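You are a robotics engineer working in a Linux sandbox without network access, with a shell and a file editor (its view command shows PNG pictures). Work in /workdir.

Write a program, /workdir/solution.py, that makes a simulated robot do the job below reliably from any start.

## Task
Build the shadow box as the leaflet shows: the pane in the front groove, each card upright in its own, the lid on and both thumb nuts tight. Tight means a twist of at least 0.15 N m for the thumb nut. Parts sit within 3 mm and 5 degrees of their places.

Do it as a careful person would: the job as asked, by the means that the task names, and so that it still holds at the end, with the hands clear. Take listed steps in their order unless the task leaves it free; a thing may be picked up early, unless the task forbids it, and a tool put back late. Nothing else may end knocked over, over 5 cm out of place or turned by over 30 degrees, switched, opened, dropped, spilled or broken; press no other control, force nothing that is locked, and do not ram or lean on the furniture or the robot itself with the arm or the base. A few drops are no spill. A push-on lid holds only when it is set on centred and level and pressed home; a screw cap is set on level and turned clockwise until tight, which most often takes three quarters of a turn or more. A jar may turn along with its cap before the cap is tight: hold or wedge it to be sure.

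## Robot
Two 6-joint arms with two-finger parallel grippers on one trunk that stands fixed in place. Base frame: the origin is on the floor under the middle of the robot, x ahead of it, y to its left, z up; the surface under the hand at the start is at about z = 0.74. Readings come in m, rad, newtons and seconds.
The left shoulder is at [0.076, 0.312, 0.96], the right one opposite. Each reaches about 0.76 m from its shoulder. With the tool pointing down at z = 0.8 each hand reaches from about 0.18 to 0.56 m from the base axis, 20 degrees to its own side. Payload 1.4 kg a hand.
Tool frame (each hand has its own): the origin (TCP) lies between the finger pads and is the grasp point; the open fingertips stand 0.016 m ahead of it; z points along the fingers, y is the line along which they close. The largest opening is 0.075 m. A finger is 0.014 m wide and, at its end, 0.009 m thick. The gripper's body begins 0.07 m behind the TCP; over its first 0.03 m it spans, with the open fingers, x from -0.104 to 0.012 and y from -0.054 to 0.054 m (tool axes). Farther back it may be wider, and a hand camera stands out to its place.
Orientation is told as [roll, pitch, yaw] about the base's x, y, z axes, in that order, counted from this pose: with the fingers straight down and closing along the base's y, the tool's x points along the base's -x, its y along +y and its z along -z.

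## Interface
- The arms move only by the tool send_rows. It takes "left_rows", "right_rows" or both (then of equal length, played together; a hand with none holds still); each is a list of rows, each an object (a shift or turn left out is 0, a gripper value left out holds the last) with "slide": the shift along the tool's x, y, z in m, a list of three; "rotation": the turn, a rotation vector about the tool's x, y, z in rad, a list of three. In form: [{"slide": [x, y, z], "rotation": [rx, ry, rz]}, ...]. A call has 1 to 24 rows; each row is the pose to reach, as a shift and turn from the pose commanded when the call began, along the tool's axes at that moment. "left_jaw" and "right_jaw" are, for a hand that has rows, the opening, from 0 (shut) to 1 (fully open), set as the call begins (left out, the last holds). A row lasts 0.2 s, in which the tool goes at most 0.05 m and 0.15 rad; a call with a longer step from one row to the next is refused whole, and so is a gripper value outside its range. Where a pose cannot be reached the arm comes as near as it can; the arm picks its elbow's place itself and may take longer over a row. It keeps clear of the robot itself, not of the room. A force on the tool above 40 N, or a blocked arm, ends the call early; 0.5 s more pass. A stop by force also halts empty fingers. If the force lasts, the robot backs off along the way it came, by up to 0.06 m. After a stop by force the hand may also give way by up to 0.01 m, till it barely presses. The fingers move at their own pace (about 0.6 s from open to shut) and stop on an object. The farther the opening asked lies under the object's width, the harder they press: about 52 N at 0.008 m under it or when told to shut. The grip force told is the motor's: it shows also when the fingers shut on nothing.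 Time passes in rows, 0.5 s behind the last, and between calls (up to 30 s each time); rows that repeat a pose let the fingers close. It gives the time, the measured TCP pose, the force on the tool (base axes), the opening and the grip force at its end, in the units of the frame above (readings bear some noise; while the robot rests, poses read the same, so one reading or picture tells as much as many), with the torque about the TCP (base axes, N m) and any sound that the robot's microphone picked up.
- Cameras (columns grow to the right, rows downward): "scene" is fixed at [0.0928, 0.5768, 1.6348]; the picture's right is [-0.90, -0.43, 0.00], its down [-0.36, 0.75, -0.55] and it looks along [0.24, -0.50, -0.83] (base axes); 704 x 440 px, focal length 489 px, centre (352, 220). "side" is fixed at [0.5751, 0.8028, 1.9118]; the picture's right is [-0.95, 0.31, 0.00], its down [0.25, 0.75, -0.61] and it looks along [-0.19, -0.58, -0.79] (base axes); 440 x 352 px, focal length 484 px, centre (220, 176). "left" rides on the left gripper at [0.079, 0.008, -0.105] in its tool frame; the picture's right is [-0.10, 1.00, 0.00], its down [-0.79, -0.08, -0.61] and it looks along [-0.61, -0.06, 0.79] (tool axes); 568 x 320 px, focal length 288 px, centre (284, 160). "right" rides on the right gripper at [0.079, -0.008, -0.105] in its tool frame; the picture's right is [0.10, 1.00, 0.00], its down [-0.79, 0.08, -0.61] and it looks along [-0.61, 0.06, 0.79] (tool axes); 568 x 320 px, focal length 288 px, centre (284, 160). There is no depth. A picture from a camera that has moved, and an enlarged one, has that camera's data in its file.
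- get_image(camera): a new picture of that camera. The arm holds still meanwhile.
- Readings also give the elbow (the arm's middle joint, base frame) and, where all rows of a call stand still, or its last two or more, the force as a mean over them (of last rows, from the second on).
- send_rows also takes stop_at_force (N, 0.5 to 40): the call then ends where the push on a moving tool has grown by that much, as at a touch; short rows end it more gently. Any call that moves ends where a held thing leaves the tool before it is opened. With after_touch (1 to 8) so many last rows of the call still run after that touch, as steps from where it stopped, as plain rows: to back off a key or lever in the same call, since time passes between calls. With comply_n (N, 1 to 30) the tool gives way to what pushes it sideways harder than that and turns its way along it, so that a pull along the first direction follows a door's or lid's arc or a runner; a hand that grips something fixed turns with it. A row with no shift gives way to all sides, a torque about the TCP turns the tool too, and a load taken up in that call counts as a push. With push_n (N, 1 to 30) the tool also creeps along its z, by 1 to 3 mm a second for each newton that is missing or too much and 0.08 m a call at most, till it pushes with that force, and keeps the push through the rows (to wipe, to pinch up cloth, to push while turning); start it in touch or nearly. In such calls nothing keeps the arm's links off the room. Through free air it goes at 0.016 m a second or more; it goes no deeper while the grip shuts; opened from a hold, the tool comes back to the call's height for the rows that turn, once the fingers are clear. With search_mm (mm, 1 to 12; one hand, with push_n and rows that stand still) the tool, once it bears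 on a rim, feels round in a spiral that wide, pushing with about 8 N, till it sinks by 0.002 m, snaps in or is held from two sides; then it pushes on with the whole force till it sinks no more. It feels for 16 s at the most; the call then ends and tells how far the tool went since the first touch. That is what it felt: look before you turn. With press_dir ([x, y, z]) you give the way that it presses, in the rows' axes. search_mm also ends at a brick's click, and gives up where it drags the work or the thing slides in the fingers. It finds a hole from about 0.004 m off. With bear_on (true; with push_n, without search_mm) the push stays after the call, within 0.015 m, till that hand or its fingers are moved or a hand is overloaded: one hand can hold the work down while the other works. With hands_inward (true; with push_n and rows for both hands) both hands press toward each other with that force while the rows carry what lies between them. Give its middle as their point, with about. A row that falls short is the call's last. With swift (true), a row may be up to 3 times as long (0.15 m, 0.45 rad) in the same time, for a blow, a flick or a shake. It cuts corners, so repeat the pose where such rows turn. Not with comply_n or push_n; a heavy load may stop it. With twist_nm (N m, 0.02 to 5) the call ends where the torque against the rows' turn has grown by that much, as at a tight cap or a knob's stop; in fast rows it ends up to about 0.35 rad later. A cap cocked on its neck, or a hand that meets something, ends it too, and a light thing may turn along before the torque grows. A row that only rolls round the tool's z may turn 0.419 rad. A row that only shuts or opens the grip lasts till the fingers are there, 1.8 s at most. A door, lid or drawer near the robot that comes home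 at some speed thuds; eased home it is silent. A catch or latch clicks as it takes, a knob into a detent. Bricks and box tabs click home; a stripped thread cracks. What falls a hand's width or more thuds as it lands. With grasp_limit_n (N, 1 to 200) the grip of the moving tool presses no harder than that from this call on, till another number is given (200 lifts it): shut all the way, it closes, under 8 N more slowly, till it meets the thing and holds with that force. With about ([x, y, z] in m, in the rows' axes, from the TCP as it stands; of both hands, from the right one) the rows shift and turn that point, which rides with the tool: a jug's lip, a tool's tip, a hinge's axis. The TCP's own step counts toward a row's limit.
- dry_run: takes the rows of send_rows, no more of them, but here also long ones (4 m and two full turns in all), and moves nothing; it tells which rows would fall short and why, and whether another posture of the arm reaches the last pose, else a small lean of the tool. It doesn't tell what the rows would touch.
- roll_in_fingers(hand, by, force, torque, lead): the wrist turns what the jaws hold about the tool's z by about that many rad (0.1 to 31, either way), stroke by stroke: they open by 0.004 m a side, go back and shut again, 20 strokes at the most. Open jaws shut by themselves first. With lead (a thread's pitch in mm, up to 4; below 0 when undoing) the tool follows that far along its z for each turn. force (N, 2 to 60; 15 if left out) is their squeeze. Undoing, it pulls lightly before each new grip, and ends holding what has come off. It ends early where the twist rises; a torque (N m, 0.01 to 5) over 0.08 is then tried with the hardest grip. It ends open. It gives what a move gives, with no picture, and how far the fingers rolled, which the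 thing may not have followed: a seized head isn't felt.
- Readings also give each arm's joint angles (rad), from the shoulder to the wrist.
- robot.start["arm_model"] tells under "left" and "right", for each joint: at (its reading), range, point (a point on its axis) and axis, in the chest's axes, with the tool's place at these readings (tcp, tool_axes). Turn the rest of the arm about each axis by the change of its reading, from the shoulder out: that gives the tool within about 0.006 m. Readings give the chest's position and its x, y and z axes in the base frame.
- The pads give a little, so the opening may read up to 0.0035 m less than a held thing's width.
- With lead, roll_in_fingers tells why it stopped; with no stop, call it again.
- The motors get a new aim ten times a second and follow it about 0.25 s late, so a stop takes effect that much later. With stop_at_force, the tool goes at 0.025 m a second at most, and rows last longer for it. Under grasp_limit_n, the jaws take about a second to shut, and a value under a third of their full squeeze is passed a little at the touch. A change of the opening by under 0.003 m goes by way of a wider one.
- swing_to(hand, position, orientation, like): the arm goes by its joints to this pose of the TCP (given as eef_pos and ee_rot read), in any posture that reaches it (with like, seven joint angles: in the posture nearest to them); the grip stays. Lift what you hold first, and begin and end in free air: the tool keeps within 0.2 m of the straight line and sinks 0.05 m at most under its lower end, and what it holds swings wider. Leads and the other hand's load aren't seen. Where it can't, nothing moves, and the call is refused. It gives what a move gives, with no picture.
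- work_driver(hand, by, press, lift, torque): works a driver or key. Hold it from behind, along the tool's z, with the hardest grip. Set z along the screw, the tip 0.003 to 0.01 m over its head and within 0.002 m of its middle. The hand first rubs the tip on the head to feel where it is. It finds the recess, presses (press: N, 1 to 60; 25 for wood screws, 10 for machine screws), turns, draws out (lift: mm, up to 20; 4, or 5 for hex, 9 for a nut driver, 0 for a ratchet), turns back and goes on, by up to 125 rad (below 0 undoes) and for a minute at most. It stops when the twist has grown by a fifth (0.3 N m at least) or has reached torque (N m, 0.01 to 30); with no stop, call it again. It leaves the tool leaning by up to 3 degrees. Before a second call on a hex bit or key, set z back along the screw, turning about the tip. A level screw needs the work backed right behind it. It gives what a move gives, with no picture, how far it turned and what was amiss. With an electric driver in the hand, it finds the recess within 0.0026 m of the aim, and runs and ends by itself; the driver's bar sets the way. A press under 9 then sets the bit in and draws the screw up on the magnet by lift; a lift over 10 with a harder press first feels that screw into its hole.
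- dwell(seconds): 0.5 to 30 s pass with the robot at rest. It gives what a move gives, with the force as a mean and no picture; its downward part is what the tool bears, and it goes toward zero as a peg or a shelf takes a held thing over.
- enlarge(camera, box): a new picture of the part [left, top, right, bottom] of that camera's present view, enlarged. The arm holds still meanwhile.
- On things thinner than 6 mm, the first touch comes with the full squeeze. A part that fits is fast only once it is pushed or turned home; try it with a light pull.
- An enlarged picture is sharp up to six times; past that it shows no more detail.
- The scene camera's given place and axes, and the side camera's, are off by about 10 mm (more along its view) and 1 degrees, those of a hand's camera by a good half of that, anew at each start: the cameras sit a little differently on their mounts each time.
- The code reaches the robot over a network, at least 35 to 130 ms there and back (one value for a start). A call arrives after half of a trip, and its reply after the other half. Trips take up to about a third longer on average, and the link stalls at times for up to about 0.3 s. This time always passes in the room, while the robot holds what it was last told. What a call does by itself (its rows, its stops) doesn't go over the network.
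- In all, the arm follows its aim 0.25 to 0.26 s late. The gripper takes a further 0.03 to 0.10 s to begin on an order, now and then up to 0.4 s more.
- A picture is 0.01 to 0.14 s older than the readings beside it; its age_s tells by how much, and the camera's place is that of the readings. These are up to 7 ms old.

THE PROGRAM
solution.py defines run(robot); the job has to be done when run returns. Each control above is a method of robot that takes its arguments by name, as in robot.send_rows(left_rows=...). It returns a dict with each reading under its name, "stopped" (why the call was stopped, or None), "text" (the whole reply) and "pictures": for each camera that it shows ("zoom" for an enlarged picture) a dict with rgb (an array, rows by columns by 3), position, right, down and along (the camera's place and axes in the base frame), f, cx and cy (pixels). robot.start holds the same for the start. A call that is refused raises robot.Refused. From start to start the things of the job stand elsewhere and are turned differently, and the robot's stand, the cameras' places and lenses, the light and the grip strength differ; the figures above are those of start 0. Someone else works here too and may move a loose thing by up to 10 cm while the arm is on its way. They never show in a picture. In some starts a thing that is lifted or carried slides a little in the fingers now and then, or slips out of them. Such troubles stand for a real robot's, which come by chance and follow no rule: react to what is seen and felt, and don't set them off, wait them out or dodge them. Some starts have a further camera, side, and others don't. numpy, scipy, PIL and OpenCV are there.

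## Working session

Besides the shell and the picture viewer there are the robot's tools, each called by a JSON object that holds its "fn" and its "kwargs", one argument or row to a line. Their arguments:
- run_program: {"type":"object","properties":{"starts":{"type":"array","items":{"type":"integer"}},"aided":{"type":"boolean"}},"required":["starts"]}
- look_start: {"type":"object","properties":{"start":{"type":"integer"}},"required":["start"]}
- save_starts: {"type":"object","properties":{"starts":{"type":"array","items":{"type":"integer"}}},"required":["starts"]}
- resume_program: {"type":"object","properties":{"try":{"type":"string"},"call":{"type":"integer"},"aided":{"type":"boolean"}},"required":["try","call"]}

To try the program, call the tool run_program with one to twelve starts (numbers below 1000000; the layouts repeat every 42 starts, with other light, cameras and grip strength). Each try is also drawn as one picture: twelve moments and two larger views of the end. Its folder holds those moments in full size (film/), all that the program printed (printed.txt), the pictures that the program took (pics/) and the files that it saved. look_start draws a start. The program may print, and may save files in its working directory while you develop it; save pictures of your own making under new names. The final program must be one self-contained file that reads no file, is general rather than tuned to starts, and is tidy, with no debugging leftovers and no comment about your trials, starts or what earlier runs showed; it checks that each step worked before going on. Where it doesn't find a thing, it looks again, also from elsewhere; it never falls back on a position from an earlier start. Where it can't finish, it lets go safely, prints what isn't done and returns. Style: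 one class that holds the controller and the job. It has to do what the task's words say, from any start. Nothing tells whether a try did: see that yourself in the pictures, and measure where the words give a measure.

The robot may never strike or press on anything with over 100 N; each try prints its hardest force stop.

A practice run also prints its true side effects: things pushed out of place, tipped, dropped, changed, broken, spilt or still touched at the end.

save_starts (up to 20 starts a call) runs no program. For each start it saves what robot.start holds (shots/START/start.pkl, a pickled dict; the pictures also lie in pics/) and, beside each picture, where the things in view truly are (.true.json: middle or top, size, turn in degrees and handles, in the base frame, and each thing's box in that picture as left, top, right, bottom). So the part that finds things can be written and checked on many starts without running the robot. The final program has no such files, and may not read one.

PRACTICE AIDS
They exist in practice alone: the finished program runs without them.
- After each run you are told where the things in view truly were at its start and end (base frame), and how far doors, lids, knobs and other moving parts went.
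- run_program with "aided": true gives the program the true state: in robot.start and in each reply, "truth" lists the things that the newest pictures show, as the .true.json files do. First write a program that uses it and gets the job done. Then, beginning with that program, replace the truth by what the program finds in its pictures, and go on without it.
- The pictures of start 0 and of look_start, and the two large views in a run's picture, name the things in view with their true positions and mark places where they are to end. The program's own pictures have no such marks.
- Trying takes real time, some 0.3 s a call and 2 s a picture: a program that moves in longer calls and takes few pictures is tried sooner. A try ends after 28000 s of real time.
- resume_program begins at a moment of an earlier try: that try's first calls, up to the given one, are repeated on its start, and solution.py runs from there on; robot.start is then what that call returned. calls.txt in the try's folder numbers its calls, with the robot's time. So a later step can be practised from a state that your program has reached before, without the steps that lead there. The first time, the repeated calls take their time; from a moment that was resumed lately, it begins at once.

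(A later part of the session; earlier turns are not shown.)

```bash
cd /workdir; cat src/a_head.py src/b_arm.py src/c_shapes.py src/d_parts.py src/d_zgrips.py
```

```text
"""Builds the shadow box: eight sheets from back to front, the lid, two thumb nuts.

Things are found by fitting the edges of their known shapes to the pictures: roughly in
the fixed camera, then closely in the hand cameras, relative to the fingers.
"""
import itertools
from contextlib import suppress
from types import SimpleNamespace

import cv2
import numpy as np
from scipy.optimize import least_squares, linear_sum_assignment
from scipy.sparse.csgraph import dijkstra
from scipy.spatial import ConvexHull
from scipy.spatial.transform import Rotation

MM = 0.001
DEG = np.pi / 180
TABLE = 0.74


# ---------------------------------------------------------------- poses (4 x 4 matrices)

def shift(x=0.0, y=0.0, z=0.0):
    offset = np.stack(np.broadcast_arrays(x, y, z), -1)
    pose = np.tile(np.eye(4), offset.shape[:-1] + (1, 1))
    pose[..., :3, 3] = offset
    return pose


def turn(x=0.0, y=0.0, z=0.0):
    vector = np.stack(np.broadcast_arrays(x, y, z), -1)
    pose = np.tile(np.eye(4), vector.shape[:-1] + (1, 1))
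    pose[..., :3, :3] = Rotation.from_rotvec(vector.reshape(-1, 3)).as_matrix().reshape(vector.shape + (3,))
    return pose


def inverse(pose):
    back = pose.copy()
    back[..., :3, :3] = np.swapaxes(pose[..., :3, :3], -1, -2)
    back[..., :3, 3:] = -back[..., :3, :3] @ pose[..., :3, 3:]
    return back


def apply(pose, points):
    moved = np.asarray(points) @ np.swapaxes(pose[..., :3, :3], -1, -2)
    return moved + (pose[..., None, :3, 3] if pose.ndim > 2 else pose[:3, 3])


def step_pose(step):
    return shift(*step[:3]) @ turn(*step[3:])


def step_between(a, b):
    """Shift and rotation vector that lead from pose a to pose b, in a's axes."""
    rel = inverse(a) @ b
    return np.r_[rel[:3, 3], Rotation.from_matrix(rel[:3, :3]).as_rotvec()]


def along(a, b, shares):
    """Poses on the straight way from a to b."""
    step = np.multiply.outer(step_between(a, b), shares)
    return a @ shift(*step[:3]) @ turn(*step[3:])


def gap(a, b):
    step = step_between(a, b)
    return np.linalg.norm(step[:3]), np.linalg.norm(step[3:])


def close(a, b):
    distance, angle = gap(a, b)
    return distance < 0.022 and angle < 0.2


def standing(x, y, yaw, z=TABLE):
    return shift(x, y, z) @ turn(z=yaw)


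def yaw_of(pose):
    return np.arctan2(pose[..., 1, 0], pose[..., 0, 0])


def level(pose):
    return standing(pose[0, 3], pose[1, 3], yaw_of(pose))


def wrap(angle, period=2 * np.pi):
    return (angle + period / 2) % period - period / 2


def grid(*axes):
    return np.stack(np.meshgrid(*axes, indexing='ij'), -1).reshape(-1, len(axes))


SAME = np.eye(4)
DOWN = turn(y=np.pi)
FACINGS = turn(z=np.array([0, np.pi]))


# ---------------------------------------------------------------- the arms

SIDE = {'left': -1, 'right': 1}
OTHER = {'left': 'right', 'right': 'left'}
JOINT_LOW = np.array([-2.583, -1.536, 0.035, -1.536, 0.035, -2.059])
JOINT_HIGH = np.array([3.019, 2.059, 3.054, 1.536, 3.107, 2.059])
UPPER_ARM, FOREARM, WRIST_LINK = 0.264, np.hypot(0.06, 0.245), 0.074
FOREARM_BEND = np.arctan2(0.06, 0.245)
WRIST_TO_TCP = shift(0.044, 0, 0.1663)
CAMERA_POINT = np.array([0.079, 0, -0.105, 1])


def shoulder(hand):
    return shift(0.06, -0.3 * SIDE[hand], 0.96)


def link_poses(hand, joints):
    """Poses of the forearm (at the elbow), the wrist link and the tool."""
    q, side = np.moveaxis(np.asarray(joints), -1, 0), SIDE[hand]
    elbow = shoulder(hand) @ turn(z=side * q[0]) @ shift(0.02) @ turn(y=q[1]) @ shift(z=UPPER_ARM) @ turn(y=q[2])
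    wrist = elbow @ shift(-0.06, 0, 0.245) @ turn(y=q[3])
    tool = wrist @ shift(z=WRIST_LINK) @ turn(x=side * (q[4] - np.pi / 2)) @ turn(z=side * q[5]) @ WRIST_TO_TCP
    return elbow, wrist, tool


def joints_for(hand, tool):
    """Joint angles for tool poses, and how far (0.1 m counts 1) the arm is from full stretch or its own column."""
    side, rows = SIDE[hand], np.moveaxis(tool[..., :3, :], -2, 0)
    x, y, z = (row @ inverse(WRIST_TO_TCP)[:, 3] - at for row, at in zip(rows, shoulder(hand)[:3, 3]))
    bearing = np.arctan2(y, x)
    cos, sin = np.cos(bearing)[..., None], np.sin(bearing)[..., None]
    outward, across = cos * rows[0] + sin * rows[1], cos * rows[1] - sin * rows[0]
    pitch = np.arctan2(outward[..., 2], rows[2][..., 2]) % (2 * np.pi)
    swing = np.arcsin(np.clip(-across[..., 2], -1, 1))
    roll = np.arctan2(across[..., 0], across[..., 1])
    out, up = np.hypot(x, y) - 0.02 - WRIST_LINK * np.sin(pitch), z - WRIST_LINK * np.cos(pitch)
    span = np.hypot(out, up)
    bend = np.arccos(np.clip((span ** 2 - UPPER_ARM ** 2 - FOREARM ** 2) / (2 * UPPER_ARM * FOREARM), -1, 1))
    lift = np.arctan2(out, up) - np.arctan2(FOREARM * np.sin(bend), UPPER_ARM + FOREARM * np.cos(bend))
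    bend = bend + FOREARM_BEND
    joints = np.stack([side * bearing, lift, bend, pitch - lift - bend, np.pi / 2 + side * swing, side * roll], -1)
    off_column = np.hypot(*(row @ CAMERA_POINT - at for row, at in zip(rows[:2], shoulder(hand)[:2, 3]))) - 0.075
    return joints, 10 * np.minimum(UPPER_ARM + FOREARM - span, off_column)


# ---------------------------------------------------------------- shapes (sizes in mm)

def block(xs, ys, zs):
    return grid(xs, ys, zs).astype(float)


def ring(radius, z, x=0.0, sides=24):
    angle = np.arange(sides) * 2 * np.pi / sides
    return np.c_[x + radius * np.cos(angle), radius * np.sin(angle), np.full(sides, z)]


def mirrored(solids):
    return solids + [np.asarray(solid) * [-1, 1, 1] for solid in solids]


def facets(corners):
    """Planes and edges (two ends, two face normals) of a convex solid."""
    hull = ConvexHull(corners)
    planes, face = np.unique(hull.equations.round(6) + 0.0, axis=0, return_inverse=True)
    face = face.ravel()
    edges = [(*hull.points[np.delete(hull.simplices[i], k)], planes[face[i], :3], planes[face[j], :3])
             for i, others in enumerate(hull.neighbors) for k, j in enumerate(others)
             if face[i] < face[j]]
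    return planes, edges


def hole_rim(x, z, radius):
    rim = ring(radius, z, x, 12)
    return [(a, b, np.array([0.0, 0.0, 1.0]), ([x, 0, z] - (a + b) / 2) / radius)
            for a, b in zip(rim, np.roll(rim, 1, 0))]


def spread_out(points, count):
    """The indices of so many of the points, each as far as can be from those before."""
    chosen, distance = [0], np.full(len(points), np.inf)
    while len(chosen) < min(count, len(points)):
        distance = np.minimum(distance, np.linalg.norm(points - points[chosen[-1]], axis=1))
        chosen.append(distance.argmax())
    return chosen


def sparse(points, count):
    return points[spread_out(points, count)]


def balls_in(low, high):
    """Centres and radii of balls that fill a block."""
    radius = (high - low).min() / 2
    counts = 1 + np.ceil((high - low - 2.01 * radius) / max(1.4 * radius, 20 * MM)).astype(int)
    centres = grid(*[np.linspace(a + radius, b - radius, n) for a, b, n in zip(low, high, counts)])
    return np.c_[centres, np.full(len(centres), radius)]


def make_shape(solids, colour=None, rims=(), outside=(), spacing=4.0, glass=()):
    """Convex solids, points along those edges that stand free, and points in and around them."""
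    parts = [facets(solid) for solid in solids]
    shape = SimpleNamespace(colour=colour, opaque=colour is not None, solids=[solid * MM for solid in solids],
                            planes=[planes * [1, 1, 1, MM] for planes, _ in parts],
                            outside=np.reshape(outside, (-1, 3)) * MM)
    shape.screens = shape.planes * shape.opaque + [facets(solid)[0] * [1, 1, 1, MM] for solid in glass]
    shape.low, shape.high = np.vstack(shape.solids).min(0), np.vstack(shape.solids).max(0)
    shape.bounds = [(s.min(0), s.max(0)) for s in shape.solids] if len(solids) < 6 else [(shape.low, shape.high)]
    shape.balls = np.vstack([balls_in(*bounds) for bounds in shape.bounds])
    cloud = np.random.default_rng(0).uniform(shape.low, shape.high, (3000, 3))
    shape.inside = sparse(cloud[depth_in(shape, cloud) > 0], 48)
    rows = []
    for is_rim, edges in ((0, [e for _, edges in parts for e in edges]), (1, rims)):
        for a, b, first, second in edges:
            length = np.linalg.norm(b - a)
            count = max(1, round(length / spacing))
            rows += [np.r_[(a + (b - a) * (k + 0.5) / count) * MM, (b - a) / length, first, second, is_rim]
                     for k in range(count)]
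    rows = np.array(rows)
    points, first, second = rows[:, :3], rows[:, 6:9], rows[:, 9:12]
    inward = -(first + second) / np.linalg.norm(first + second, axis=1)[:, None]
    touching = sum(depth_in(shape, points + 0.2 * MM * (normal + 0.5 * inward)) > 0 for normal in (first, second))
    rows = rows[(touching == 0) | (rows[:, 12] == 1)]
    shape.points, shape.along, shape.first, shape.second = np.split(rows[:, :12], 4, axis=1)
    shape.sharp = (shape.first * shape.second).sum(1) < 0.75
    return shape


def depth_in(shape, points):
    """How far inside the shape the points lie (below zero: outside)."""
    return np.max([-(points @ planes[:, :3].T + planes[:, 3]).max(-1) for planes in shape.planes], axis=0)


def hidden_by(shape, pose, eye, points):
    """Whether the shape lies between the eye and each point."""
    local = inverse(pose)
    eye, lines = apply(local, eye), (points - eye) @ local[:3, :3].T
    hidden = np.zeros(len(points), bool)
    for planes in shape.screens:
        room = -(planes[:, :3] @ eye + planes[:, 3]) - 0.03 * MM
        rate = lines @ planes[:, :3].T
        with np.errstate(divide='ignore', invalid='ignore'):
            at = room / rate
        enter = np.where(rate < 0, at, 0).max(1)
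        leave = np.where(rate >= 0, at, 1).min(1)
        hidden |= enter < np.minimum(leave, 1)
    return hidden


# ---------------------------------------------------------------- the parts and the hand

# A colour: hue and its leeway (degrees), least and most saturation, least and most brightness.
WOOD = (-54, 14, 0.21, 1.1, 0, 300)
PALE_WOOD = (-58, 17, 0.13, 0.65, 35, 300)
BRASS = (-77, 11, 0.45, 1.3, 35, 300)
BLACK = (0, 200, -1, 0.2, -20, 120)
WHITE = (0, 200, -1, 0.1, 120, 300)
MAT = (136, 16, 0.11, 0.25, 60, 300)

# From the back groove to the front one: colour (none: clear), and the height of the part below its window.
SHEETS = {
    'backing': ((-82, 11, 0.45, 1.4, 25, 300), 100),
    'sky': ((119, 15, 0.27, 1.0, -20, 150), 100),
    'mountain': ((67, 22, 0.22, 1.0, 10, 300), 60),
    'hill': ((179, 15, 0.25, 1.2, 10, 300), 44),
    'village': ((-4, 18, 0.4, 2.5, 0, 300), 22),
    'fir': ((-154, 16, 0.14, 1.2, -20, 200), 18),
    'snow': ((0, 200, -1, 0.09, 100, 300), 16),
    'pane': (None, 100),
}
BOX_TOP, BOX_FLOOR, STUD_X, STUD_TOP = 119.0, 18.0, 80.0, 136.0
LID_THICK, LID_TOP, NUT_HIGH, SHEET_HIGH, HOLDER_BASE = 8.0, 26.0, 14.0, 100.0, 6.0
GROOVES = 42.0 - 12.0 * np.arange(8)
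SLOTS = np.array([-72.0, -24.0, 24.0, 72.0])
IN_SLOTS = shift(0, SLOTS * MM, HOLDER_BASE * MM)
HOLDERS = {'village holder': ('village', 'snow', 'mountain', 'backing'), 'pane holder': ('pane', 'fir', 'hill', 'sky')}
NUTS = ('first nut', 'second nut')
STEPS = (*SHEETS, 'lid', *NUTS)
TURNS = {'lid': 180, **dict.fromkeys(NUTS, 1)}


def box_shape():
    half = [np.vstack([block((71, 89), (-56, 56), (BOX_FLOOR, BOX_TOP - 5)), block((73.5, 89), (-56, 56), (BOX_TOP,))])]
    for near, far in zip(np.r_[GROOVES + 2, -56], np.r_[50.3, GROOVES - 2]):
        half.append(np.vstack([block((64.7, 71), (near, far), (BOX_FLOOR, BOX_TOP - 5)),
                               block((64.7, 73.5), (near + 2.55, far - 2.55), (BOX_TOP,))]))
    return make_shape(mirrored(half) + [block((-89, 89), (-56, 56), (2, BOX_FLOOR)),
                                        block((-73.5, 73.5), (50.3, 56), (BOX_FLOOR, BOX_TOP)),
                                        block((-64.7, 64.7), (-56, -50.2), (BOX_FLOOR, 24.4))], WOOD)


def studs_shape():
    stud = np.vstack([ring(3, BOX_TOP, STUD_X, 12), ring(3, STUD_TOP - 1, STUD_X, 12), ring(2, STUD_TOP, STUD_X, 12)])
    return make_shape(mirrored([stud]), BRASS, spacing=3.0)


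def lid_shape():
    bars = mirrored([block((66, 89), (-56, 56), (0, LID_THICK))])
    bars += [block((-66, 66), (48.2 * side, 56 * side), (0, LID_THICK)) for side in (-1, 1)]
    around = np.vstack([grid((-100, 100), (-30, 0, 30), (0,)), grid((-60, -20, 20, 60), (-68, 68), (0,)),
                        grid((-50, -35, 35, 50), (-30, -10, 10, 30), (3,))])
    return make_shape(bars + [block((-8, 8), (-47.5, 47.5), (5.5, LID_TOP))], WOOD,
                      hole_rim(STUD_X, LID_THICK, 4) + hole_rim(-STUD_X, LID_THICK, 4), around,
                      glass=[block((-66, 66), (-48.2, 48.2), (2, 5))])


def holder_shape():
    rails = [block((-45, 45), (y + 2 * side, y + 8 * side), (HOLDER_BASE, 28)) for y in SLOTS for side in (-1, 1)]
    return make_shape([block((-45, 45), (-90, 90), (0, HOLDER_BASE))] + rails, PALE_WOOD)


def nut_shape():
    solids = [np.vstack([ring(12.7, 5), ring(12.7, NUT_HIGH)]), np.vstack([ring(8, 0, sides=12), ring(8, 5, sides=12)])]
    return make_shape(solids, BRASS, hole_rim(0, NUT_HIGH, 3.2), ring(26, 7, sides=40), spacing=2.0)


def sheet_shape(colour, foot):
    thick = (-1.5, 1.5)
    if foot == SHEET_HIGH:
        return make_shape([block((-70, 70), thick, (0, SHEET_HIGH))], colour, spacing=3.0)
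    bars = mirrored([block((60, 70), thick, (0, SHEET_HIGH))])
    return make_shape(bars + [block((-60, 60), thick, z) for z in ((0, foot), (90, SHEET_HIGH))], colour, spacing=3.0)


def leaflet_shape():
    """The foot of the leaflet, which stands out against the mat."""
    mat = np.vstack([grid(np.linspace(-195, 195, 14), (-8, -16), (0,)), grid((-222, 222), (0, 8, 16), (0,))])
    return make_shape([np.vstack([block((-210, 210), (0, 3), (0,)), block((-210, 210), (25.5, 28.5), (70,))])],
                      WHITE, outside=mat, spacing=10.0)


def finger_shape(side):
    cuts = [block(x, (0, side * thick), (z,)) for z, x, thick in (
        (15, (-5.9, 6.2), 2.6), (-14.1, (-27.1, 8.3), 6.2), (-30, (-36.6, 9), 12), (-50, (-50.6, 9.9), 19.4),
        (-57, (-69, 10.3), 21.5), (-70, (-100, 11), 21.5))]
    return make_shape([np.vstack(pair) for pair in zip(cuts, cuts[1:])], BLACK, spacing=2.0)


SHAPES = {name: sheet_shape(*look) for name, look in SHEETS.items()}
SHAPES.update(box=box_shape(), studs=studs_shape(), lid=lid_shape(), holder=holder_shape(), nut=nut_shape(),
              leaflet=leaflet_shape())
FINGERS = {side: finger_shape(side) for side in (-1, 1)}
# Blocks round the rest of the arm, each with the link that carries it (forearm, wrist, tool).
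ARM = [(link, make_shape([block(*sides)], BLACK, spacing=100.0)) for link, sides in (
    (0, ((-90, 20), (-42, 42), (-52, 250))), (1, ((-100, 45), (-42, 42), (-45, 110))),
    (2, ((-104, 12), (-58, 58), (-100, -67))), (2, ((-82, -6), (-38, 38), (-166, -100))),
    (2, ((0, 105), (-22, 22), (-136, -92))))]
TRUNK = make_shape([block((-200, 160), (-430, 430), (790, 865))], BLACK, spacing=1000.0)
FINGER_BALLS = {side: np.c_[sparse(shape.points, 20), np.full(20, 3 * MM)] for side, shape in FINGERS.items()}


def fingers(opening):
    return [(shape, shift(y=side * opening / 2)) for side, shape in FINGERS.items()]


def arm_parts(hand, joints, opening):
    links = link_poses(hand, joints)
    return [(shape, links[link]) for link, shape in ARM] + [(shape, links[2] @ at) for shape, at in fingers(opening)]


# ---------------------------------------------------------------- grips and seats

WIDEST, FINGERTIP = 75 * MM, 16 * MM


def pinches(walls, top, depth, spots, tilts):
    """Tool poses that pinch the top of walls which run along their x, each with how awkward it is."""
    wall, spot, flip, tilt = grid(range(len(walls)), np.array(spots) * MM, (0, np.pi), np.array(tilts) * DEG).T
    tips = walls[wall.astype(int)] @ shift(spot, 0, (top - depth) * MM) @ turn(z=flip) @ DOWN @ turn(y=tilt)
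    return tips @ shift(z=-FINGERTIP), 20 * spot ** 2 + 0.09 * (tilt / abs(tilt).max()) ** 2


def make_kind(grips, widths, opening, seats=None, moves=None):
    """How a kind of thing is gripped, what the jaws then read, its seats in the box and its moves there."""
    return SimpleNamespace(grips=grips[0], awkward=grips[1], widths=np.array(widths) * MM, opening=opening * MM,
                           seats=seats, moves=moves)


SHEET_DEPTH, SHEET_DROP, SHEET_HOVER = 14.0, 17.0, 122.0
THREAD_START, PITCH, NUT_JAWS = 6.0, 1 * MM, 40 * MM
TILTS, NUT_TILTS = (-42, -30, -20, -10, 0, 12), (0, 13, 23)
BOX_BLOCK = SAME, SHAPES['box'].low, SHAPES['box'].high + [0, 0, (STUD_TOP - BOX_TOP) * MM]
BOX_WALLS = np.array([shift(y=53 * MM), *(FACINGS @ shift(77 * MM) @ turn(z=np.pi / 2))])
ROLLS = turn(z=np.arange(0, 360, 20) * DEG)
ON_NUT = shift(z=6.5 * MM + FINGERTIP) @ DOWN
ON_STUDS = shift(np.array([[-STUD_X], [STUD_X]]) * MM, 0, (BOX_TOP + LID_THICK) * MM)
KINDS = {name: make_kind(pinches(SAME[None], SHEET_HIGH, SHEET_DEPTH, (-50, -25, 0, 25, 50), TILTS), (0.9, 4.5), 34,
                         shift(0, groove * MM, BOX_FLOOR * MM) @ FACINGS, shift(z=np.array([SHEET_DROP, SHEET_HOVER]) * MM))
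         for name, groove in zip(SHEETS, GROOVES)}
KINDS.update({name: make_kind(pinches(ROLLS[:len(ROLLS) // 2], NUT_HIGH, 10.5, (0,), NUT_TILTS), (21, 28), 44,
                              (ON_STUDS @ ROLLS).reshape(-1, 4, 4), np.array([*turn(z=np.array([-0.6, 0.6])), shift(z=0.03)]))
              for name in NUTS})
KINDS.update({name: make_kind(pinches(IN_SLOTS[:3], SHEET_HIGH, 20, (-30, 0, 30), TILTS), (0.9, 4.5), 34) for name in HOLDERS})
KINDS.update(box=make_kind(pinches(BOX_WALLS, BOX_TOP, 25, (-35, 0, 35), TILTS), (3, 27), 50),
             lid=make_kind(pinches(turn(z=np.pi / 2)[None], LID_TOP, 16, (0,), TILTS), (12, 18), 44,
                           shift(z=BOX_TOP * MM) @ FACINGS, shift(z=np.array([0, 0.035]))))
```

```bash
cd /workdir; cat src/e_vision.py
```

```text
# ---------------------------------------------------------------- pictures

def chroma(rgb):
    logs = np.log(np.asarray(rgb, np.float32) + 12)
    return logs[..., 0] - logs[..., 1], logs[..., 2] - logs[..., 1]


def white_balance(picture):
    """Channel gains that make the robot's dark parts grey."""
    rgb = cv2.blur(np.asarray(picture['rgb'], np.float32), (5, 5)).reshape(-1, 3)
    dark = rgb[(rgb.mean(1) > 25) & (rgb.mean(1) < 75) & (np.hypot(*chroma(rgb)) < 0.25)]
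    return np.float32(np.median(dark[:, 1:2] / dark, axis=0)) if len(dark) > 100 else np.ones(3, np.float32)


def likeness(colour, rgb):
    """From 0 to 1: how well pixels suit a colour. An overexposed pixel may be further off in hue."""
    if colour is None:
        return np.ones(rgb.shape[:-1], np.float32)
    hue, leeway, palest, deepest, darkest, brightest = colour
    red, blue = chroma(rgb)
    off = abs(wrap(np.degrees(np.arctan2(blue, red)) - hue, 360))
    depth, level, glare = np.hypot(red, blue), rgb.mean(-1), np.clip(rgb.max(-1) - 220, 0, 25)
    room = [(leeway + glare - off) / 6, (depth - palest * (1 - glare / 80)) / 0.05, (deepest - depth) / 0.05,
            (level - darkest) / 20, (brightest - level) / 20]
    return np.clip(np.min(room, axis=0) + 0.5, 0, 1)


def camera_pose(picture):
    pose = shift(*picture['position'])
    pose[:3, :3] = Rotation.from_matrix(np.array([picture['right'], picture['down'], picture['along']]).T).as_matrix()
    return pose


def make_view(picture, pose, gains):
    """A picture with its lens, its camera's pose, and the things that may block its sight."""
    image = cv2.GaussianBlur(np.asarray(picture['rgb'], np.float32) * gains, (0, 0), 0.7)
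    return SimpleNamespace(image=image, pose=pose, f=picture['f'], blockers=[], size=np.array(image.shape[1::-1]),
                           layers={}, centre=np.array([picture['cx'], picture['cy']]) - 0.5)


def project(view, points):
    local = apply(inverse(view.pose), points)
    return local[..., :2] / np.maximum(local[..., 2:], 0.005) * view.f + view.centre


def rays(view, pixels):
    return np.c_[(pixels - view.centre) / view.f, np.ones(len(pixels))] @ view.pose[:3, :3].T


def in_frame(view, pixels, border=2):
    return ((pixels > border) & (pixels < view.size - 1 - border)).all(-1)


def sample(image, pixels):
    pixels = np.float32(pixels)
    return cv2.remap(image, pixels[..., 0], pixels[..., 1], cv2.INTER_LINEAR, borderMode=cv2.BORDER_REPLICATE)


def covered(view, things):
    """One where the opaque ones of these (shape, pose) lie in the picture, zero elsewhere."""
    mask = np.zeros(view.image.shape[:2], np.float32)
    for shape, pose in things:
        for solid in shape.solids if shape.opaque else ():
            if (apply(inverse(view.pose) @ pose, solid)[:, 2] > 0.005).all():
                cv2.fillConvexPoly(mask, cv2.convexHull(np.int32(project(view, apply(pose, solid)).round())), 1)
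    return mask


def colour_score(views, parts, poses, probes=48):
    """From 0 to 1 for each pose: how well the parts' colours fill their outlines and stay within them."""
    parts = [part for part in parts if part[0].opaque]
    within, around = np.zeros((2, len(poses), 2))
    for view in views:
        sight = 1 - covered(view, view.blockers)
        blur = 3 * MM * view.f / np.linalg.norm(poses[:, :3, 3].mean(0) - view.pose[:3, 3])
        cameras = np.float32((inverse(view.pose) @ poses)[:, :3])
        for shape, offset in parts:
            if shape.colour not in view.layers:
                view.layers[shape.colour] = cv2.GaussianBlur(likeness(shape.colour, view.image), (0, 0), blur)
            layers = np.pad(np.dstack([view.layers[shape.colour] * sight, sight]), ((1, 1), (1, 1), (0, 0)))
            points = apply(offset, np.vstack([shape.inside[:probes], shape.outside[::48 // probes]]))
            for batch in (slice(first, first + 20000) for first in range(0, len(poses), 20000)):
                local = cameras[batch] @ np.float32(np.c_[points, np.ones(len(points))].T)
                pixels = local[:, :2] * (view.f / np.maximum(local[:, 2:], 0.005)) + np.float32(view.centre[:, None] + 1)
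                found = sample(layers, pixels.swapaxes(1, 2))
                within[batch] += found[:, :probes].sum(1)
                around[batch] += found[:, probes:].sum(1)
    return within[:, 0] / (within[:, 1] + 0.4 * probes * len(parts) + 1e-9) * (1 - around[:, 0] / (around[:, 1] + 1))


def likely_poses(views, parts, poses, count):
    """The poses with the best colour scores; no two alike."""
    if len(poses) > 4000:
        poses = poses[np.argsort(-colour_score(views, parts, poses, 8))[:max(4000, len(poses) // 25)]]
    score, best = colour_score(views, parts, poses), []
    while len(best) < count and score.max() > 0:
        best.append(poses[score.argmax()])
        near = np.linalg.norm(poses[:, :3, 3] - best[-1][:3, 3], axis=1) < 20 * MM
        score[near & (poses[:, :3, 0] @ best[-1][:3, 0] > 0.94)] = -1
    return best


def visible_edges(view, shape, pose, blockers, rough=False, limit=600):
    """The shape's edge points that the view shows (rough: on its silhouette), with their outward normals."""
    eye = view.pose[:3, 3]
    sight = apply(inverse(pose), eye) - shape.points
    faces = [(normals * sight).sum(1) > 0 for normals in (shape.first, shape.second)]
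    outline = faces[0] != faces[1]
    index = np.flatnonzero(outline | (faces[0] & shape.sharp))
    index = index[in_frame(view, project(view, apply(pose, shape.points[index])))]
    points = shape.points[index]
    pixels = project(view, apply(pose, points))
    tangent = project(view, apply(pose, points + MM * shape.along[index])) - pixels
    normal = tangent[:, ::-1] * [1, -1] / np.maximum(np.linalg.norm(tangent, axis=1), 1e-9)[:, None]
    outward = project(view, apply(pose, points + MM * (shape.first + shape.second)[index])) - pixels
    normal *= np.where((outward * normal).sum(1) < 0, -1, 1)[:, None]
    column, row = np.clip(pixels + 2.5 * normal, 0, view.size - 1).round().astype(int).T
    border = outline[index] & (covered(view, [(shape, pose)])[row, column] == 0)
    keep = np.flatnonzero(border | (not rough))
    for other, where in blockers:
        keep = keep[~hidden_by(other, where, eye, apply(pose, points[keep]))]
    if len(keep) > limit:
        keep = keep[np.linspace(0, len(keep) - 1, limit).astype(int)]
    return SimpleNamespace(points=points[keep], pixels=pixels[keep], normal=normal[keep], border=border[keep],
                           outline=outline[index][keep], length=np.linalg.norm(tangent[keep], axis=1))


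def edge_candidates(view, shape, edges, reach):
    """For each edge point, offsets along its normal and how clear an edge of the shape lies there."""
    offsets = np.arange(-reach - 2.5, reach + 2.6, 0.5)
    line = edges.pixels[:, None] + offsets[None, :, None] * edges.normal[:, None]
    tangent = (edges.normal[:, ::-1] * [1, -1])[:, None]
    colours = sum(sample(view.image, line + k * tangent) for k in (-2, -1, 0, 1, 2)) / 5
    level = np.sqrt(colours[:, 1:-1].mean(-1) + 20) / 11
    slope = np.linalg.norm(colours[:, 2:] - colours[:, :-2], axis=-1) / level
    before, peak, after = slope[:, 3:-5], slope[:, 4:-4], slope[:, 5:-3]
    offsets = offsets[5:-5] + 0.25 * np.clip((before - after) / np.minimum(before + after - 2 * peak, -1e-6), -1, 1)
    alike = likeness(shape.colour, colours)
    inner, outer = np.maximum(alike[:, :-10], alike[:, 2:-8]), alike[:, 10:]
    suits = np.where(edges.outline[:, None], inner, np.minimum(inner, outer))
    if shape.colour is not None:
        suits = np.where(edges.border[:, None], inner * (1 - 0.75 * np.minimum(outer, alike[:, 8:-2])), suits)
    clear = np.clip((peak - 1.5) / 5, 0, 1) * (peak > before) * (peak >= after) * suits
    return offsets, clear * (1 + 0.25 * np.log1p(peak / 10))


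def fit(views, parts, pose, sigma, reaches=(6, 4, 3, 2), prior=None):
    """Moves the pose of a rigid group of (shape, offset) till its edges lie on those in the views.

    sigma: how far it may stray from the prior, along and about its own axes. reaches: how far
    edges are sought in each round, in pixels. Gives the pose, the share of the visible edge
    points that are matched, their number, and how firmly the pose is held (as a matrix root).
    """
    prior = pose if prior is None else prior
    stiffness = np.diag(1 / np.square(sigma))
    for reach in reaches:
        sets, placed = [], [(shape, pose @ offset) for shape, offset in parts]
        for view, (shape, offset) in itertools.product(views, parts):
            edges = visible_edges(view, shape, pose @ offset, view.blockers + placed, reach > 3)
            if len(edges.points) > 3:
                edges.points = apply(offset, edges.points)
                sets.append((view, edges, *edge_candidates(view, shape, edges, reach)))
        if not sets:
            return SimpleNamespace(pose=pose, share=0.0, count=0, firm=np.sqrt(stiffness))
        for width in (0.7 * reach, 0.45 * reach, 0.3 * reach):
            normal_matrix, pull, matched = stiffness.copy(), stiffness @ step_between(pose, prior), []
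            for view, edges, offsets, clear in sets:
                local = apply(inverse(view.pose) @ pose, edges.points)
                moved = ((project(view, apply(pose, edges.points)) - edges.pixels) * edges.normal).sum(1)
                miss = offsets - moved[:, None]
                merit = clear / (1 + np.square(miss / width)) ** 2
                best = merit.argmax(1)[:, None]
                weight, error = (np.take_along_axis(a, best, 1)[:, 0] for a in (merit, miss))
                slope = np.c_[edges.normal, -(edges.normal * local[:, :2]).sum(1) / local[:, 2]] * view.f / local[:, 2:]
                slope = slope @ view.pose[:3, :3].T @ pose[:3, :3]
                rows = np.c_[slope, np.cross(edges.points, slope)]
                weight = weight / (2.0 * width) ** 2
                normal_matrix += rows.T @ (rows * weight[:, None])
                pull += rows.T @ (error * weight)
                matched.append((np.minimum(clear, 1) * np.exp(-0.5 * np.square(miss / 0.8))).max(1))
            pose = pose @ step_pose(np.linalg.solve(normal_matrix, pull))
    matched = np.concatenate(matched)
    spread = np.linalg.inv(normal_matrix) + np.diag(np.square([0.15 * MM] * 3 + [0.08 * DEG] * 3))
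    return SimpleNamespace(pose=pose, share=matched.mean(), count=matched.sum(),
                           firm=np.linalg.inv(np.linalg.cholesky(spread)))


def reconcile(near, far):
    """The poses of two things on which two views agree best, given both fits in each; the far camera may be anywhere."""
    fits = [*near, *far]

    def poses(x):
        first, second, third = (found.pose @ step_pose(step) for found, step in zip(fits, x.reshape(3, 6)))
        return first, second, third, third @ inverse(first) @ second

    def misses(x):
        return np.concatenate([found.firm @ step_between(found.pose, pose) for found, pose in zip(fits, poses(x))])

    return poses(least_squares(misses, np.zeros(18), x_scale=MM).x)[:2]


def best_of(fits):
    return max(fits, key=lambda found: found.count * found.share)


def clearly_better(found, other):
    """The first of two fits, unless the other one matches clearly more edges."""
    return other if other.count > 1.25 * found.count + 5 else found


def trusted(found):
    return found.share > 0.33 and found.count > 18
```

```bash
cd /workdir; cat src/f_space.py src/g_motion.py
```

```text
# ---------------------------------------------------------------- free space

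def slab(xs, ys, zs):
    return SAME, *np.array([xs, ys, zs]).T


def blocks_of(things):
    return [(pose, low, high) for shape, pose in things for low, high in shape.bounds]


def padded(blocks):
    return [(pose, low - 0.015, high + 0.015) for pose, low, high in blocks]


def moved_balls(pose, balls):
    centres = apply(pose, balls[:, :3])
    return np.concatenate([centres, np.broadcast_to(balls[:, 3:], centres.shape[:-1] + (1,))], -1)


def clearance(balls, blocks):
    """For each set of balls, the least distance to the blocks (below zero: inside one); 0.1 m at most."""
    least, balls = np.full(balls.shape[:-2], 0.1), np.float32(balls)
    for pose, low, high in blocks:
        local = (balls[..., :3] - np.float32(apply(pose, (low + high) / 2))) @ np.float32(pose[:3, :3])
        x, y, z = np.moveaxis(abs(local) - np.float32(high - low) / 2, -1, 0)
        outside = np.sqrt(np.maximum(x, 0) ** 2 + np.maximum(y, 0) ** 2 + np.maximum(z, 0) ** 2)
        least = np.minimum(least, (outside + np.minimum(np.maximum(np.maximum(x, y), z), 0) - balls[..., 3]).min(-1))
    return least


def in_sight(eyes, marks, blocks):
    """For each eye, the share of the marks that the blocks do not hide from it."""
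    lines = marks[:, None] + (eyes[:, None, None] - marks[:, None]) * np.linspace(0.03, 0.8, 20)[:, None]
    return (clearance(np.concatenate([lines, 0 * lines[..., :1]], -1), blocks) > 0).mean(1)


def arm_balls(hand, joints, opening, load=()):
    links = link_poses(hand, joints)
    sets = [(links[link], shape.balls) for link, shape in ARM]
    sets += [(links[2] @ shift(y=side * opening / 2), balls) for side, balls in FINGER_BALLS.items()]
    sets += [(links[2] @ offset, shape.balls) for shape, offset in load]
    return np.concatenate([moved_balls(*pair) for pair in sets], -2)


JOINT_LEVERS = np.array([0.45, 0.5, 0.4, 0.27, 0.2, 0.14])
PARKS = grid((-0.5, -0.25, 0, 0.25), (-0.45, -0.25), (0.9, 1.3, 1.6, 1.9), (1.0, 1.4), (np.pi / 2,), (0,))
DETOURS = grid((0,), (0, -0.12, -0.26, -0.5), (-0.2, 0, 0.25), (-0.25, 0, 0.2), (0,), (0,))


def joint_line(start, goal, step):
    return np.linspace(start, goal, 2 + int(joint_way(start, goal) / step))


def joint_way(a, b):
    return np.linalg.norm((a - b) * JOINT_LEVERS, axis=-1)


def find_route(start, goal, space, wanted):
    """Corners of a short way through joint space that keeps its distance; space gives that distance."""
    vias = np.vstack([end + DETOURS for end in (start, goal, (start + goal) / 2)])
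    vias = vias[((vias > JOINT_LOW + 0.05) & (vias < JOINT_HIGH - 0.05)).all(1)]
    nodes = np.vstack([start, goal, vias[space(vias) > 0.4 * wanted]])
    cost = joint_way(nodes[:, None], nodes) + 0.03
    tried = set()
    while True:
        before, corners = dijkstra(cost, indices=0, return_predecessors=True)[1], [1]
        while corners[0]:
            corners.insert(0, before[corners[0]])
        fresh = [leg for leg in zip(corners, corners[1:]) if leg not in tried]
        if not fresh:
            return nodes[corners]
        for leg in fresh:
            room = space(joint_line(*nodes[list(leg)], 0.012))
            cost[leg] += 0.03 * np.sum(np.maximum(1 - room / wanted, 0) ** 2 + 30 * (room < 0))
            tried.add(leg)


# ---------------------------------------------------------------- the controller and the job

EASY, AMPLE = 0.12, 0.25
HOVER = 0.055
LIFT = shift(z=np.array([0, 0.032]))
UPRIGHT = np.array([30 * MM, 30 * MM, 3 * MM, 0.8 * DEG, 0.8 * DEG, 10 * DEG])
BETWEEN_HANDS = np.array([3 * MM] * 3 + [1 * DEG] * 3)
IN_FINGERS = np.array([6 * MM, 0.4 * MM, 6 * MM, 0.7 * DEG, 6 * DEG, 0.7 * DEG])
ON_SEAT = np.array([1.5 * MM, 1.5 * MM, 8 * MM, 1.5 * DEG, 3 * DEG, 1 * DEG])
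ANY_WAY = np.array([20 * MM] * 3 + [5 * DEG] * 3)
# Where a hand looks over the table from: ahead, to its own side (m), its lean backward and its turn inward (degrees).
OVERVIEWS = ((0.2, 0.2, 7, 0), (0.36, 0.2, -3, 0), (0.28, 0.3, 0, 70), (0.3, 0.12, 0, -60), (0.2, 0.1, 3, 0))


class Stuck(Exception):
    """A step that cannot be done as things stand."""


class Slipped(Stuck):
    """A thing has left the fingers."""

    def __init__(self, hand, name):
        super().__init__(f'the {name} slipped out of the {hand} hand')
        self.hand, self.name = hand, name


class ShadowBoxBuilder:
    def __init__(self, robot):
        self.robot = robot
        self.now = robot.start
        self.offsets = {hand: np.zeros(6) for hand in SIDE}
        self.aim = {hand: self.joints(hand) for hand in SIDE}
        self.sag = {hand: np.zeros(6) for hand in SIDE}
        self.gains = {name: white_balance(picture) for name, picture in robot.start['pictures'].items()}
        self.mount = {hand: inverse(self.tool(hand)) @ camera_pose(robot.start['pictures'][hand]) for hand in SIDE}
        self.things, self.homes, self.taken_from, self.done = {}, {}, {}, []
        self.table_edge = self.watched = None
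        self.room = [slab((-1, 2), (-2, 2), (0, TABLE)), slab((-0.2, 0.16), (-0.43, 0.43), (0, 0.865)),
                     slab((-0.2, 0.0), (-0.06, 0.06), (0, 2))]
        self.unseen = [slab((0, 2), (-2, 2), (0, 0.89)), slab((0.61, 2), (-2, 2), (0, 1.03)),
                       slab((-1, 2), (-2, -0.44), (0, 2))]

    # ------------------------------------------------------------ where things are

    def put(self, name, pose, on=None, shape=None):
        """Notes a thing's pose, and the thing or hand that it rides on."""
        shape = shape or (self.things[name].shape if name in self.things else SHAPES[name])
        self.things[name] = SimpleNamespace(shape=shape, on=on, offset=step_pose(step_between(self.pose(on), pose)))

    def pose(self, name):
        if name is None:
            return SAME
        if name in SIDE:
            return self.tool(name)
        return self.pose(self.things[name].on) @ self.things[name].offset

    def family(self, name):
        """A thing and all that rides on it."""
        riders = [rider for other, thing in self.things.items() if thing.on == name for rider in self.family(other)]
        return riders if name in SIDE else [name] + riders

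    def free_hands(self):
        return [hand for hand in SIDE if not self.family(hand)]

    def parts(self, name):
        back = inverse(self.pose(name))
        return [(self.things[part].shape, back @ self.pose(part)) for part in self.family(name)]

    def placed(self, without=()):
        return [(thing.shape, self.pose(name)) for name, thing in self.things.items() if name not in without]

    def fixtures(self):
        """Blocks round the table, the trunk, the wall and the leaflet."""
        blocks = self.room + self.unseen
        if 'leaflet' in self.things:
            board = self.pose('leaflet') @ turn(x=-20 * DEG)
            blocks.append((board, np.array([-0.26, -0.01, 0]), np.array([0.26, 0.2, 0.29])))
        return blocks

    def obstacles(self, without=()):
        """Blocks round the fixtures (the table comes first) and the things, but for those named."""
        return self.fixtures() + blocks_of(self.placed([*without, 'leaflet']))

    # ------------------------------------------------------------ moving

    def joints(self, hand):
        return np.delete(self.now[hand + '_joint angles'], 2) + self.offsets[hand]

    def tool(self, hand):
        return link_poses(hand, self.joints(hand))[2]

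    def opening(self, hand):
        return max(self.now[hand + '_grip_width'], 0.0)

    def arm(self, hand):
        return arm_parts(hand, self.joints(hand), self.opening(hand))

    def reach(self, hand, tools):
        """Joint angles for tool poses, and the room that the motors have left there."""
        joints, room = joints_for(hand, tools)
        motors = joints - self.offsets[hand]
        return joints, np.minimum(room + 0.05, np.minimum(motors - JOINT_LOW, JOINT_HIGH - motors).min(-1))

    def space(self, hand, opening=None, without=(), also=()):
        """A function that tells the clearance of this arm and its load at given joint angles."""
        blocks = self.obstacles([*without, *self.family(hand)]) + list(also)
        blocks += padded(blocks_of(self.arm(OTHER[hand])))
        opening, load = self.opening(hand) if opening is None else opening, self.parts(hand)
        return lambda joints: clearance(arm_balls(hand, joints, opening, load), blocks)

    def play(self, hand, path, opening=None, **options):
        """Commands the arm along motor angles, one row for each. False if it was stopped."""
        motors = np.clip(path, JOINT_LOW + 0.004, JOINT_HIGH - 0.004)
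        if opening is not None:
            options[hand + '_jaw'] = float(np.clip(opening / WIDEST, 0, 1))
        for first in range(0, len(motors), 24):
            origin = link_poses(hand, self.aim[hand])[2]
            steps = [step_between(origin, pose) for pose in link_poses(hand, motors[first:first + 24])[2]]
            options[hand + '_rows'] = [{'slide': s[:3].tolist(), 'rotation': s[3:].tolist()} for s in steps]
            self.now = self.robot.send_rows(**options)
            self.aim[hand] = motors[first:first + 24][-1]
            stopped = self.now['stopped'] or 'out of reach' in self.now['text']
            if stopped or 'push_n' in options:
                self.aim[hand] = self.joints(hand) - self.offsets[hand]
            if self.family(hand) and ('left the tool' in self.now['text'] or self.opening(hand) < 0.7 * MM):
                name = self.family(hand)[0]
                self.put(name, self.pose(name))
                raise Slipped(hand, name)
            if stopped:
                return False
        self.sag[hand] += 0.35 * (self.aim[hand] + self.offsets[hand] - self.joints(hand) - self.sag[hand])
        return True

    def paced(self, hand, path, step):
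        """Motor angles that take the soft arm along a dense path in joint space, in rows no longer than the step."""
        path = path - self.offsets[hand] + self.sag[hand]
        path += np.linspace(1, 0, len(path))[:, None] ** 2 * (self.aim[hand] - path[0])
        tools = link_poses(hand, path)[2]
        moves = inverse(tools[:-1]) @ tools[1:]
        lengths = np.maximum(np.linalg.norm(moves[:, :3, 3], axis=1) / step,
                             Rotation.from_matrix(moves[:, :3, :3]).magnitude() / min(0.125, 5 * step))
        way = np.r_[0, np.cumsum(lengths + 1e-9)]
        marks = np.linspace(0, way[-1], 1 + int(np.ceil(way[-1])))[1:]
        return np.array([np.interp(marks, way, column) for column in path.T]).T

    def slide(self, hand, goal, step=0.015, **options):
        """Moves the tool straight to the goal."""
        path = joints_for(hand, along(self.tool(hand), goal, np.linspace(0, 1, 30)))[0]
        return self.play(hand, self.paced(hand, path, step), **options)

    def settle(self, hand, goal, within=1.5 * MM):
        """Corrects the aim till the soft arm rests at the goal."""
        for _ in range(4):
            distance, angle = gap(self.tool(hand), goal)
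            if distance < within and angle < 7 * within:
                break
            if not self.slide(hand, goal):
                return False
        return True

    def route(self, hand, joints, opening=None, wanted=0.03):
        """A dense way through joint space to these angles, and whether it is free."""
        space = self.space(hand, max(opening or 0, self.opening(hand)))
        corners = find_route(self.joints(hand), joints, space, wanted)
        path = np.vstack([joint_line(a, b, 0.004) for a, b in zip(corners, corners[1:])])
        room = space(path)
        return path, room.min() > min(room[0], room[-1], 0.012) - 0.003

    def travel(self, hand, goal, opening=None, step=0.035):
        """Takes the arm through free space to the tool pose. Where it is stopped, it backs off and gives a wider berth."""
        joints, room = self.reach(hand, goal)
        for wanted in (0.03, 0.055, 0.08) if room > -0.05 else ():
            path = self.route(hand, joints, opening, wanted)[0]
            if self.play(hand, self.paced(hand, path, step), opening) or gap(self.tool(hand), goal)[0] < 0.02:
                return True
            back = path[joint_way(path, self.joints(hand)).argmin()::-1][:15]
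            if len(back) < 4 or not self.play(hand, self.paced(hand, back, 0.015)):
                self.rise(hand, 0.03)
        return False

    def raised(self, hand, tool, height):
        """The tool pose lifted straight up, as far toward that height as the arm reaches."""
        goals = shift(z=np.linspace(0, height, 25)) @ tool
        room = self.reach(hand, goals)[1]
        return goals[np.flatnonzero(room >= min(0.06, room[0]))[-1]]

    def rise(self, hand, height, **options):
        return self.slide(hand, self.raised(hand, self.tool(hand), height), **options)

    def feel_down(self, hand):
        """Bears down on a rim and feels round till what is held sinks in."""
        self.play(hand, [self.aim[hand]] * 6, push_n=8, search_mm=4, press_dir=(-self.tool(hand)[2, :3]).tolist())

    def set_jaws(self, hand, opening, **options):
        self.play(hand, [self.aim[hand]] * 3, opening, **options)

    def keep_out(self, hand, postures):
        """Blocks round the arm and its load at these joint angles."""
        parts = [part for joints in postures for part in arm_parts(hand, joints, 0.04)]
        parts += [(shape, tool @ offset) for tool in link_poses(hand, postures)[2] for shape, offset in self.parts(hand)]
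        return padded([(pose, shape.low, shape.high) for shape, pose in parts])

    def park(self, hand, keep_out=()):
        """Draws the arm back to its own side, as clear of these blocks as can be."""
        postures = PARKS + self.offsets[hand]
        free = np.minimum(self.space(hand, WIDEST, also=keep_out)(postures), 0.05)
        room = np.minimum(self.reach(hand, link_poses(hand, postures)[2])[1], 0.1)
        best = np.argmax(free + 0.3 * room - 0.02 * joint_way(postures, self.joints(hand)))
        self.travel(hand, link_poses(hand, postures[best])[2], None if self.family(hand) else WIDEST)

    def make_way(self, hand, tools):
        """Parks the other arm if it is near the way that this one has to take through these tool poses."""
        other, stops = OTHER[hand], np.vstack([self.joints(hand), joints_for(hand, np.array(tools))[0]])
        keep_out = self.keep_out(hand, np.vstack([joint_line(a, b, 0.07)[1:] for a, b in zip(stops, stops[1:])]))
        if clearance(arm_balls(other, self.joints(other), WIDEST), keep_out) < 0.025:
            self.park(other, keep_out)
```

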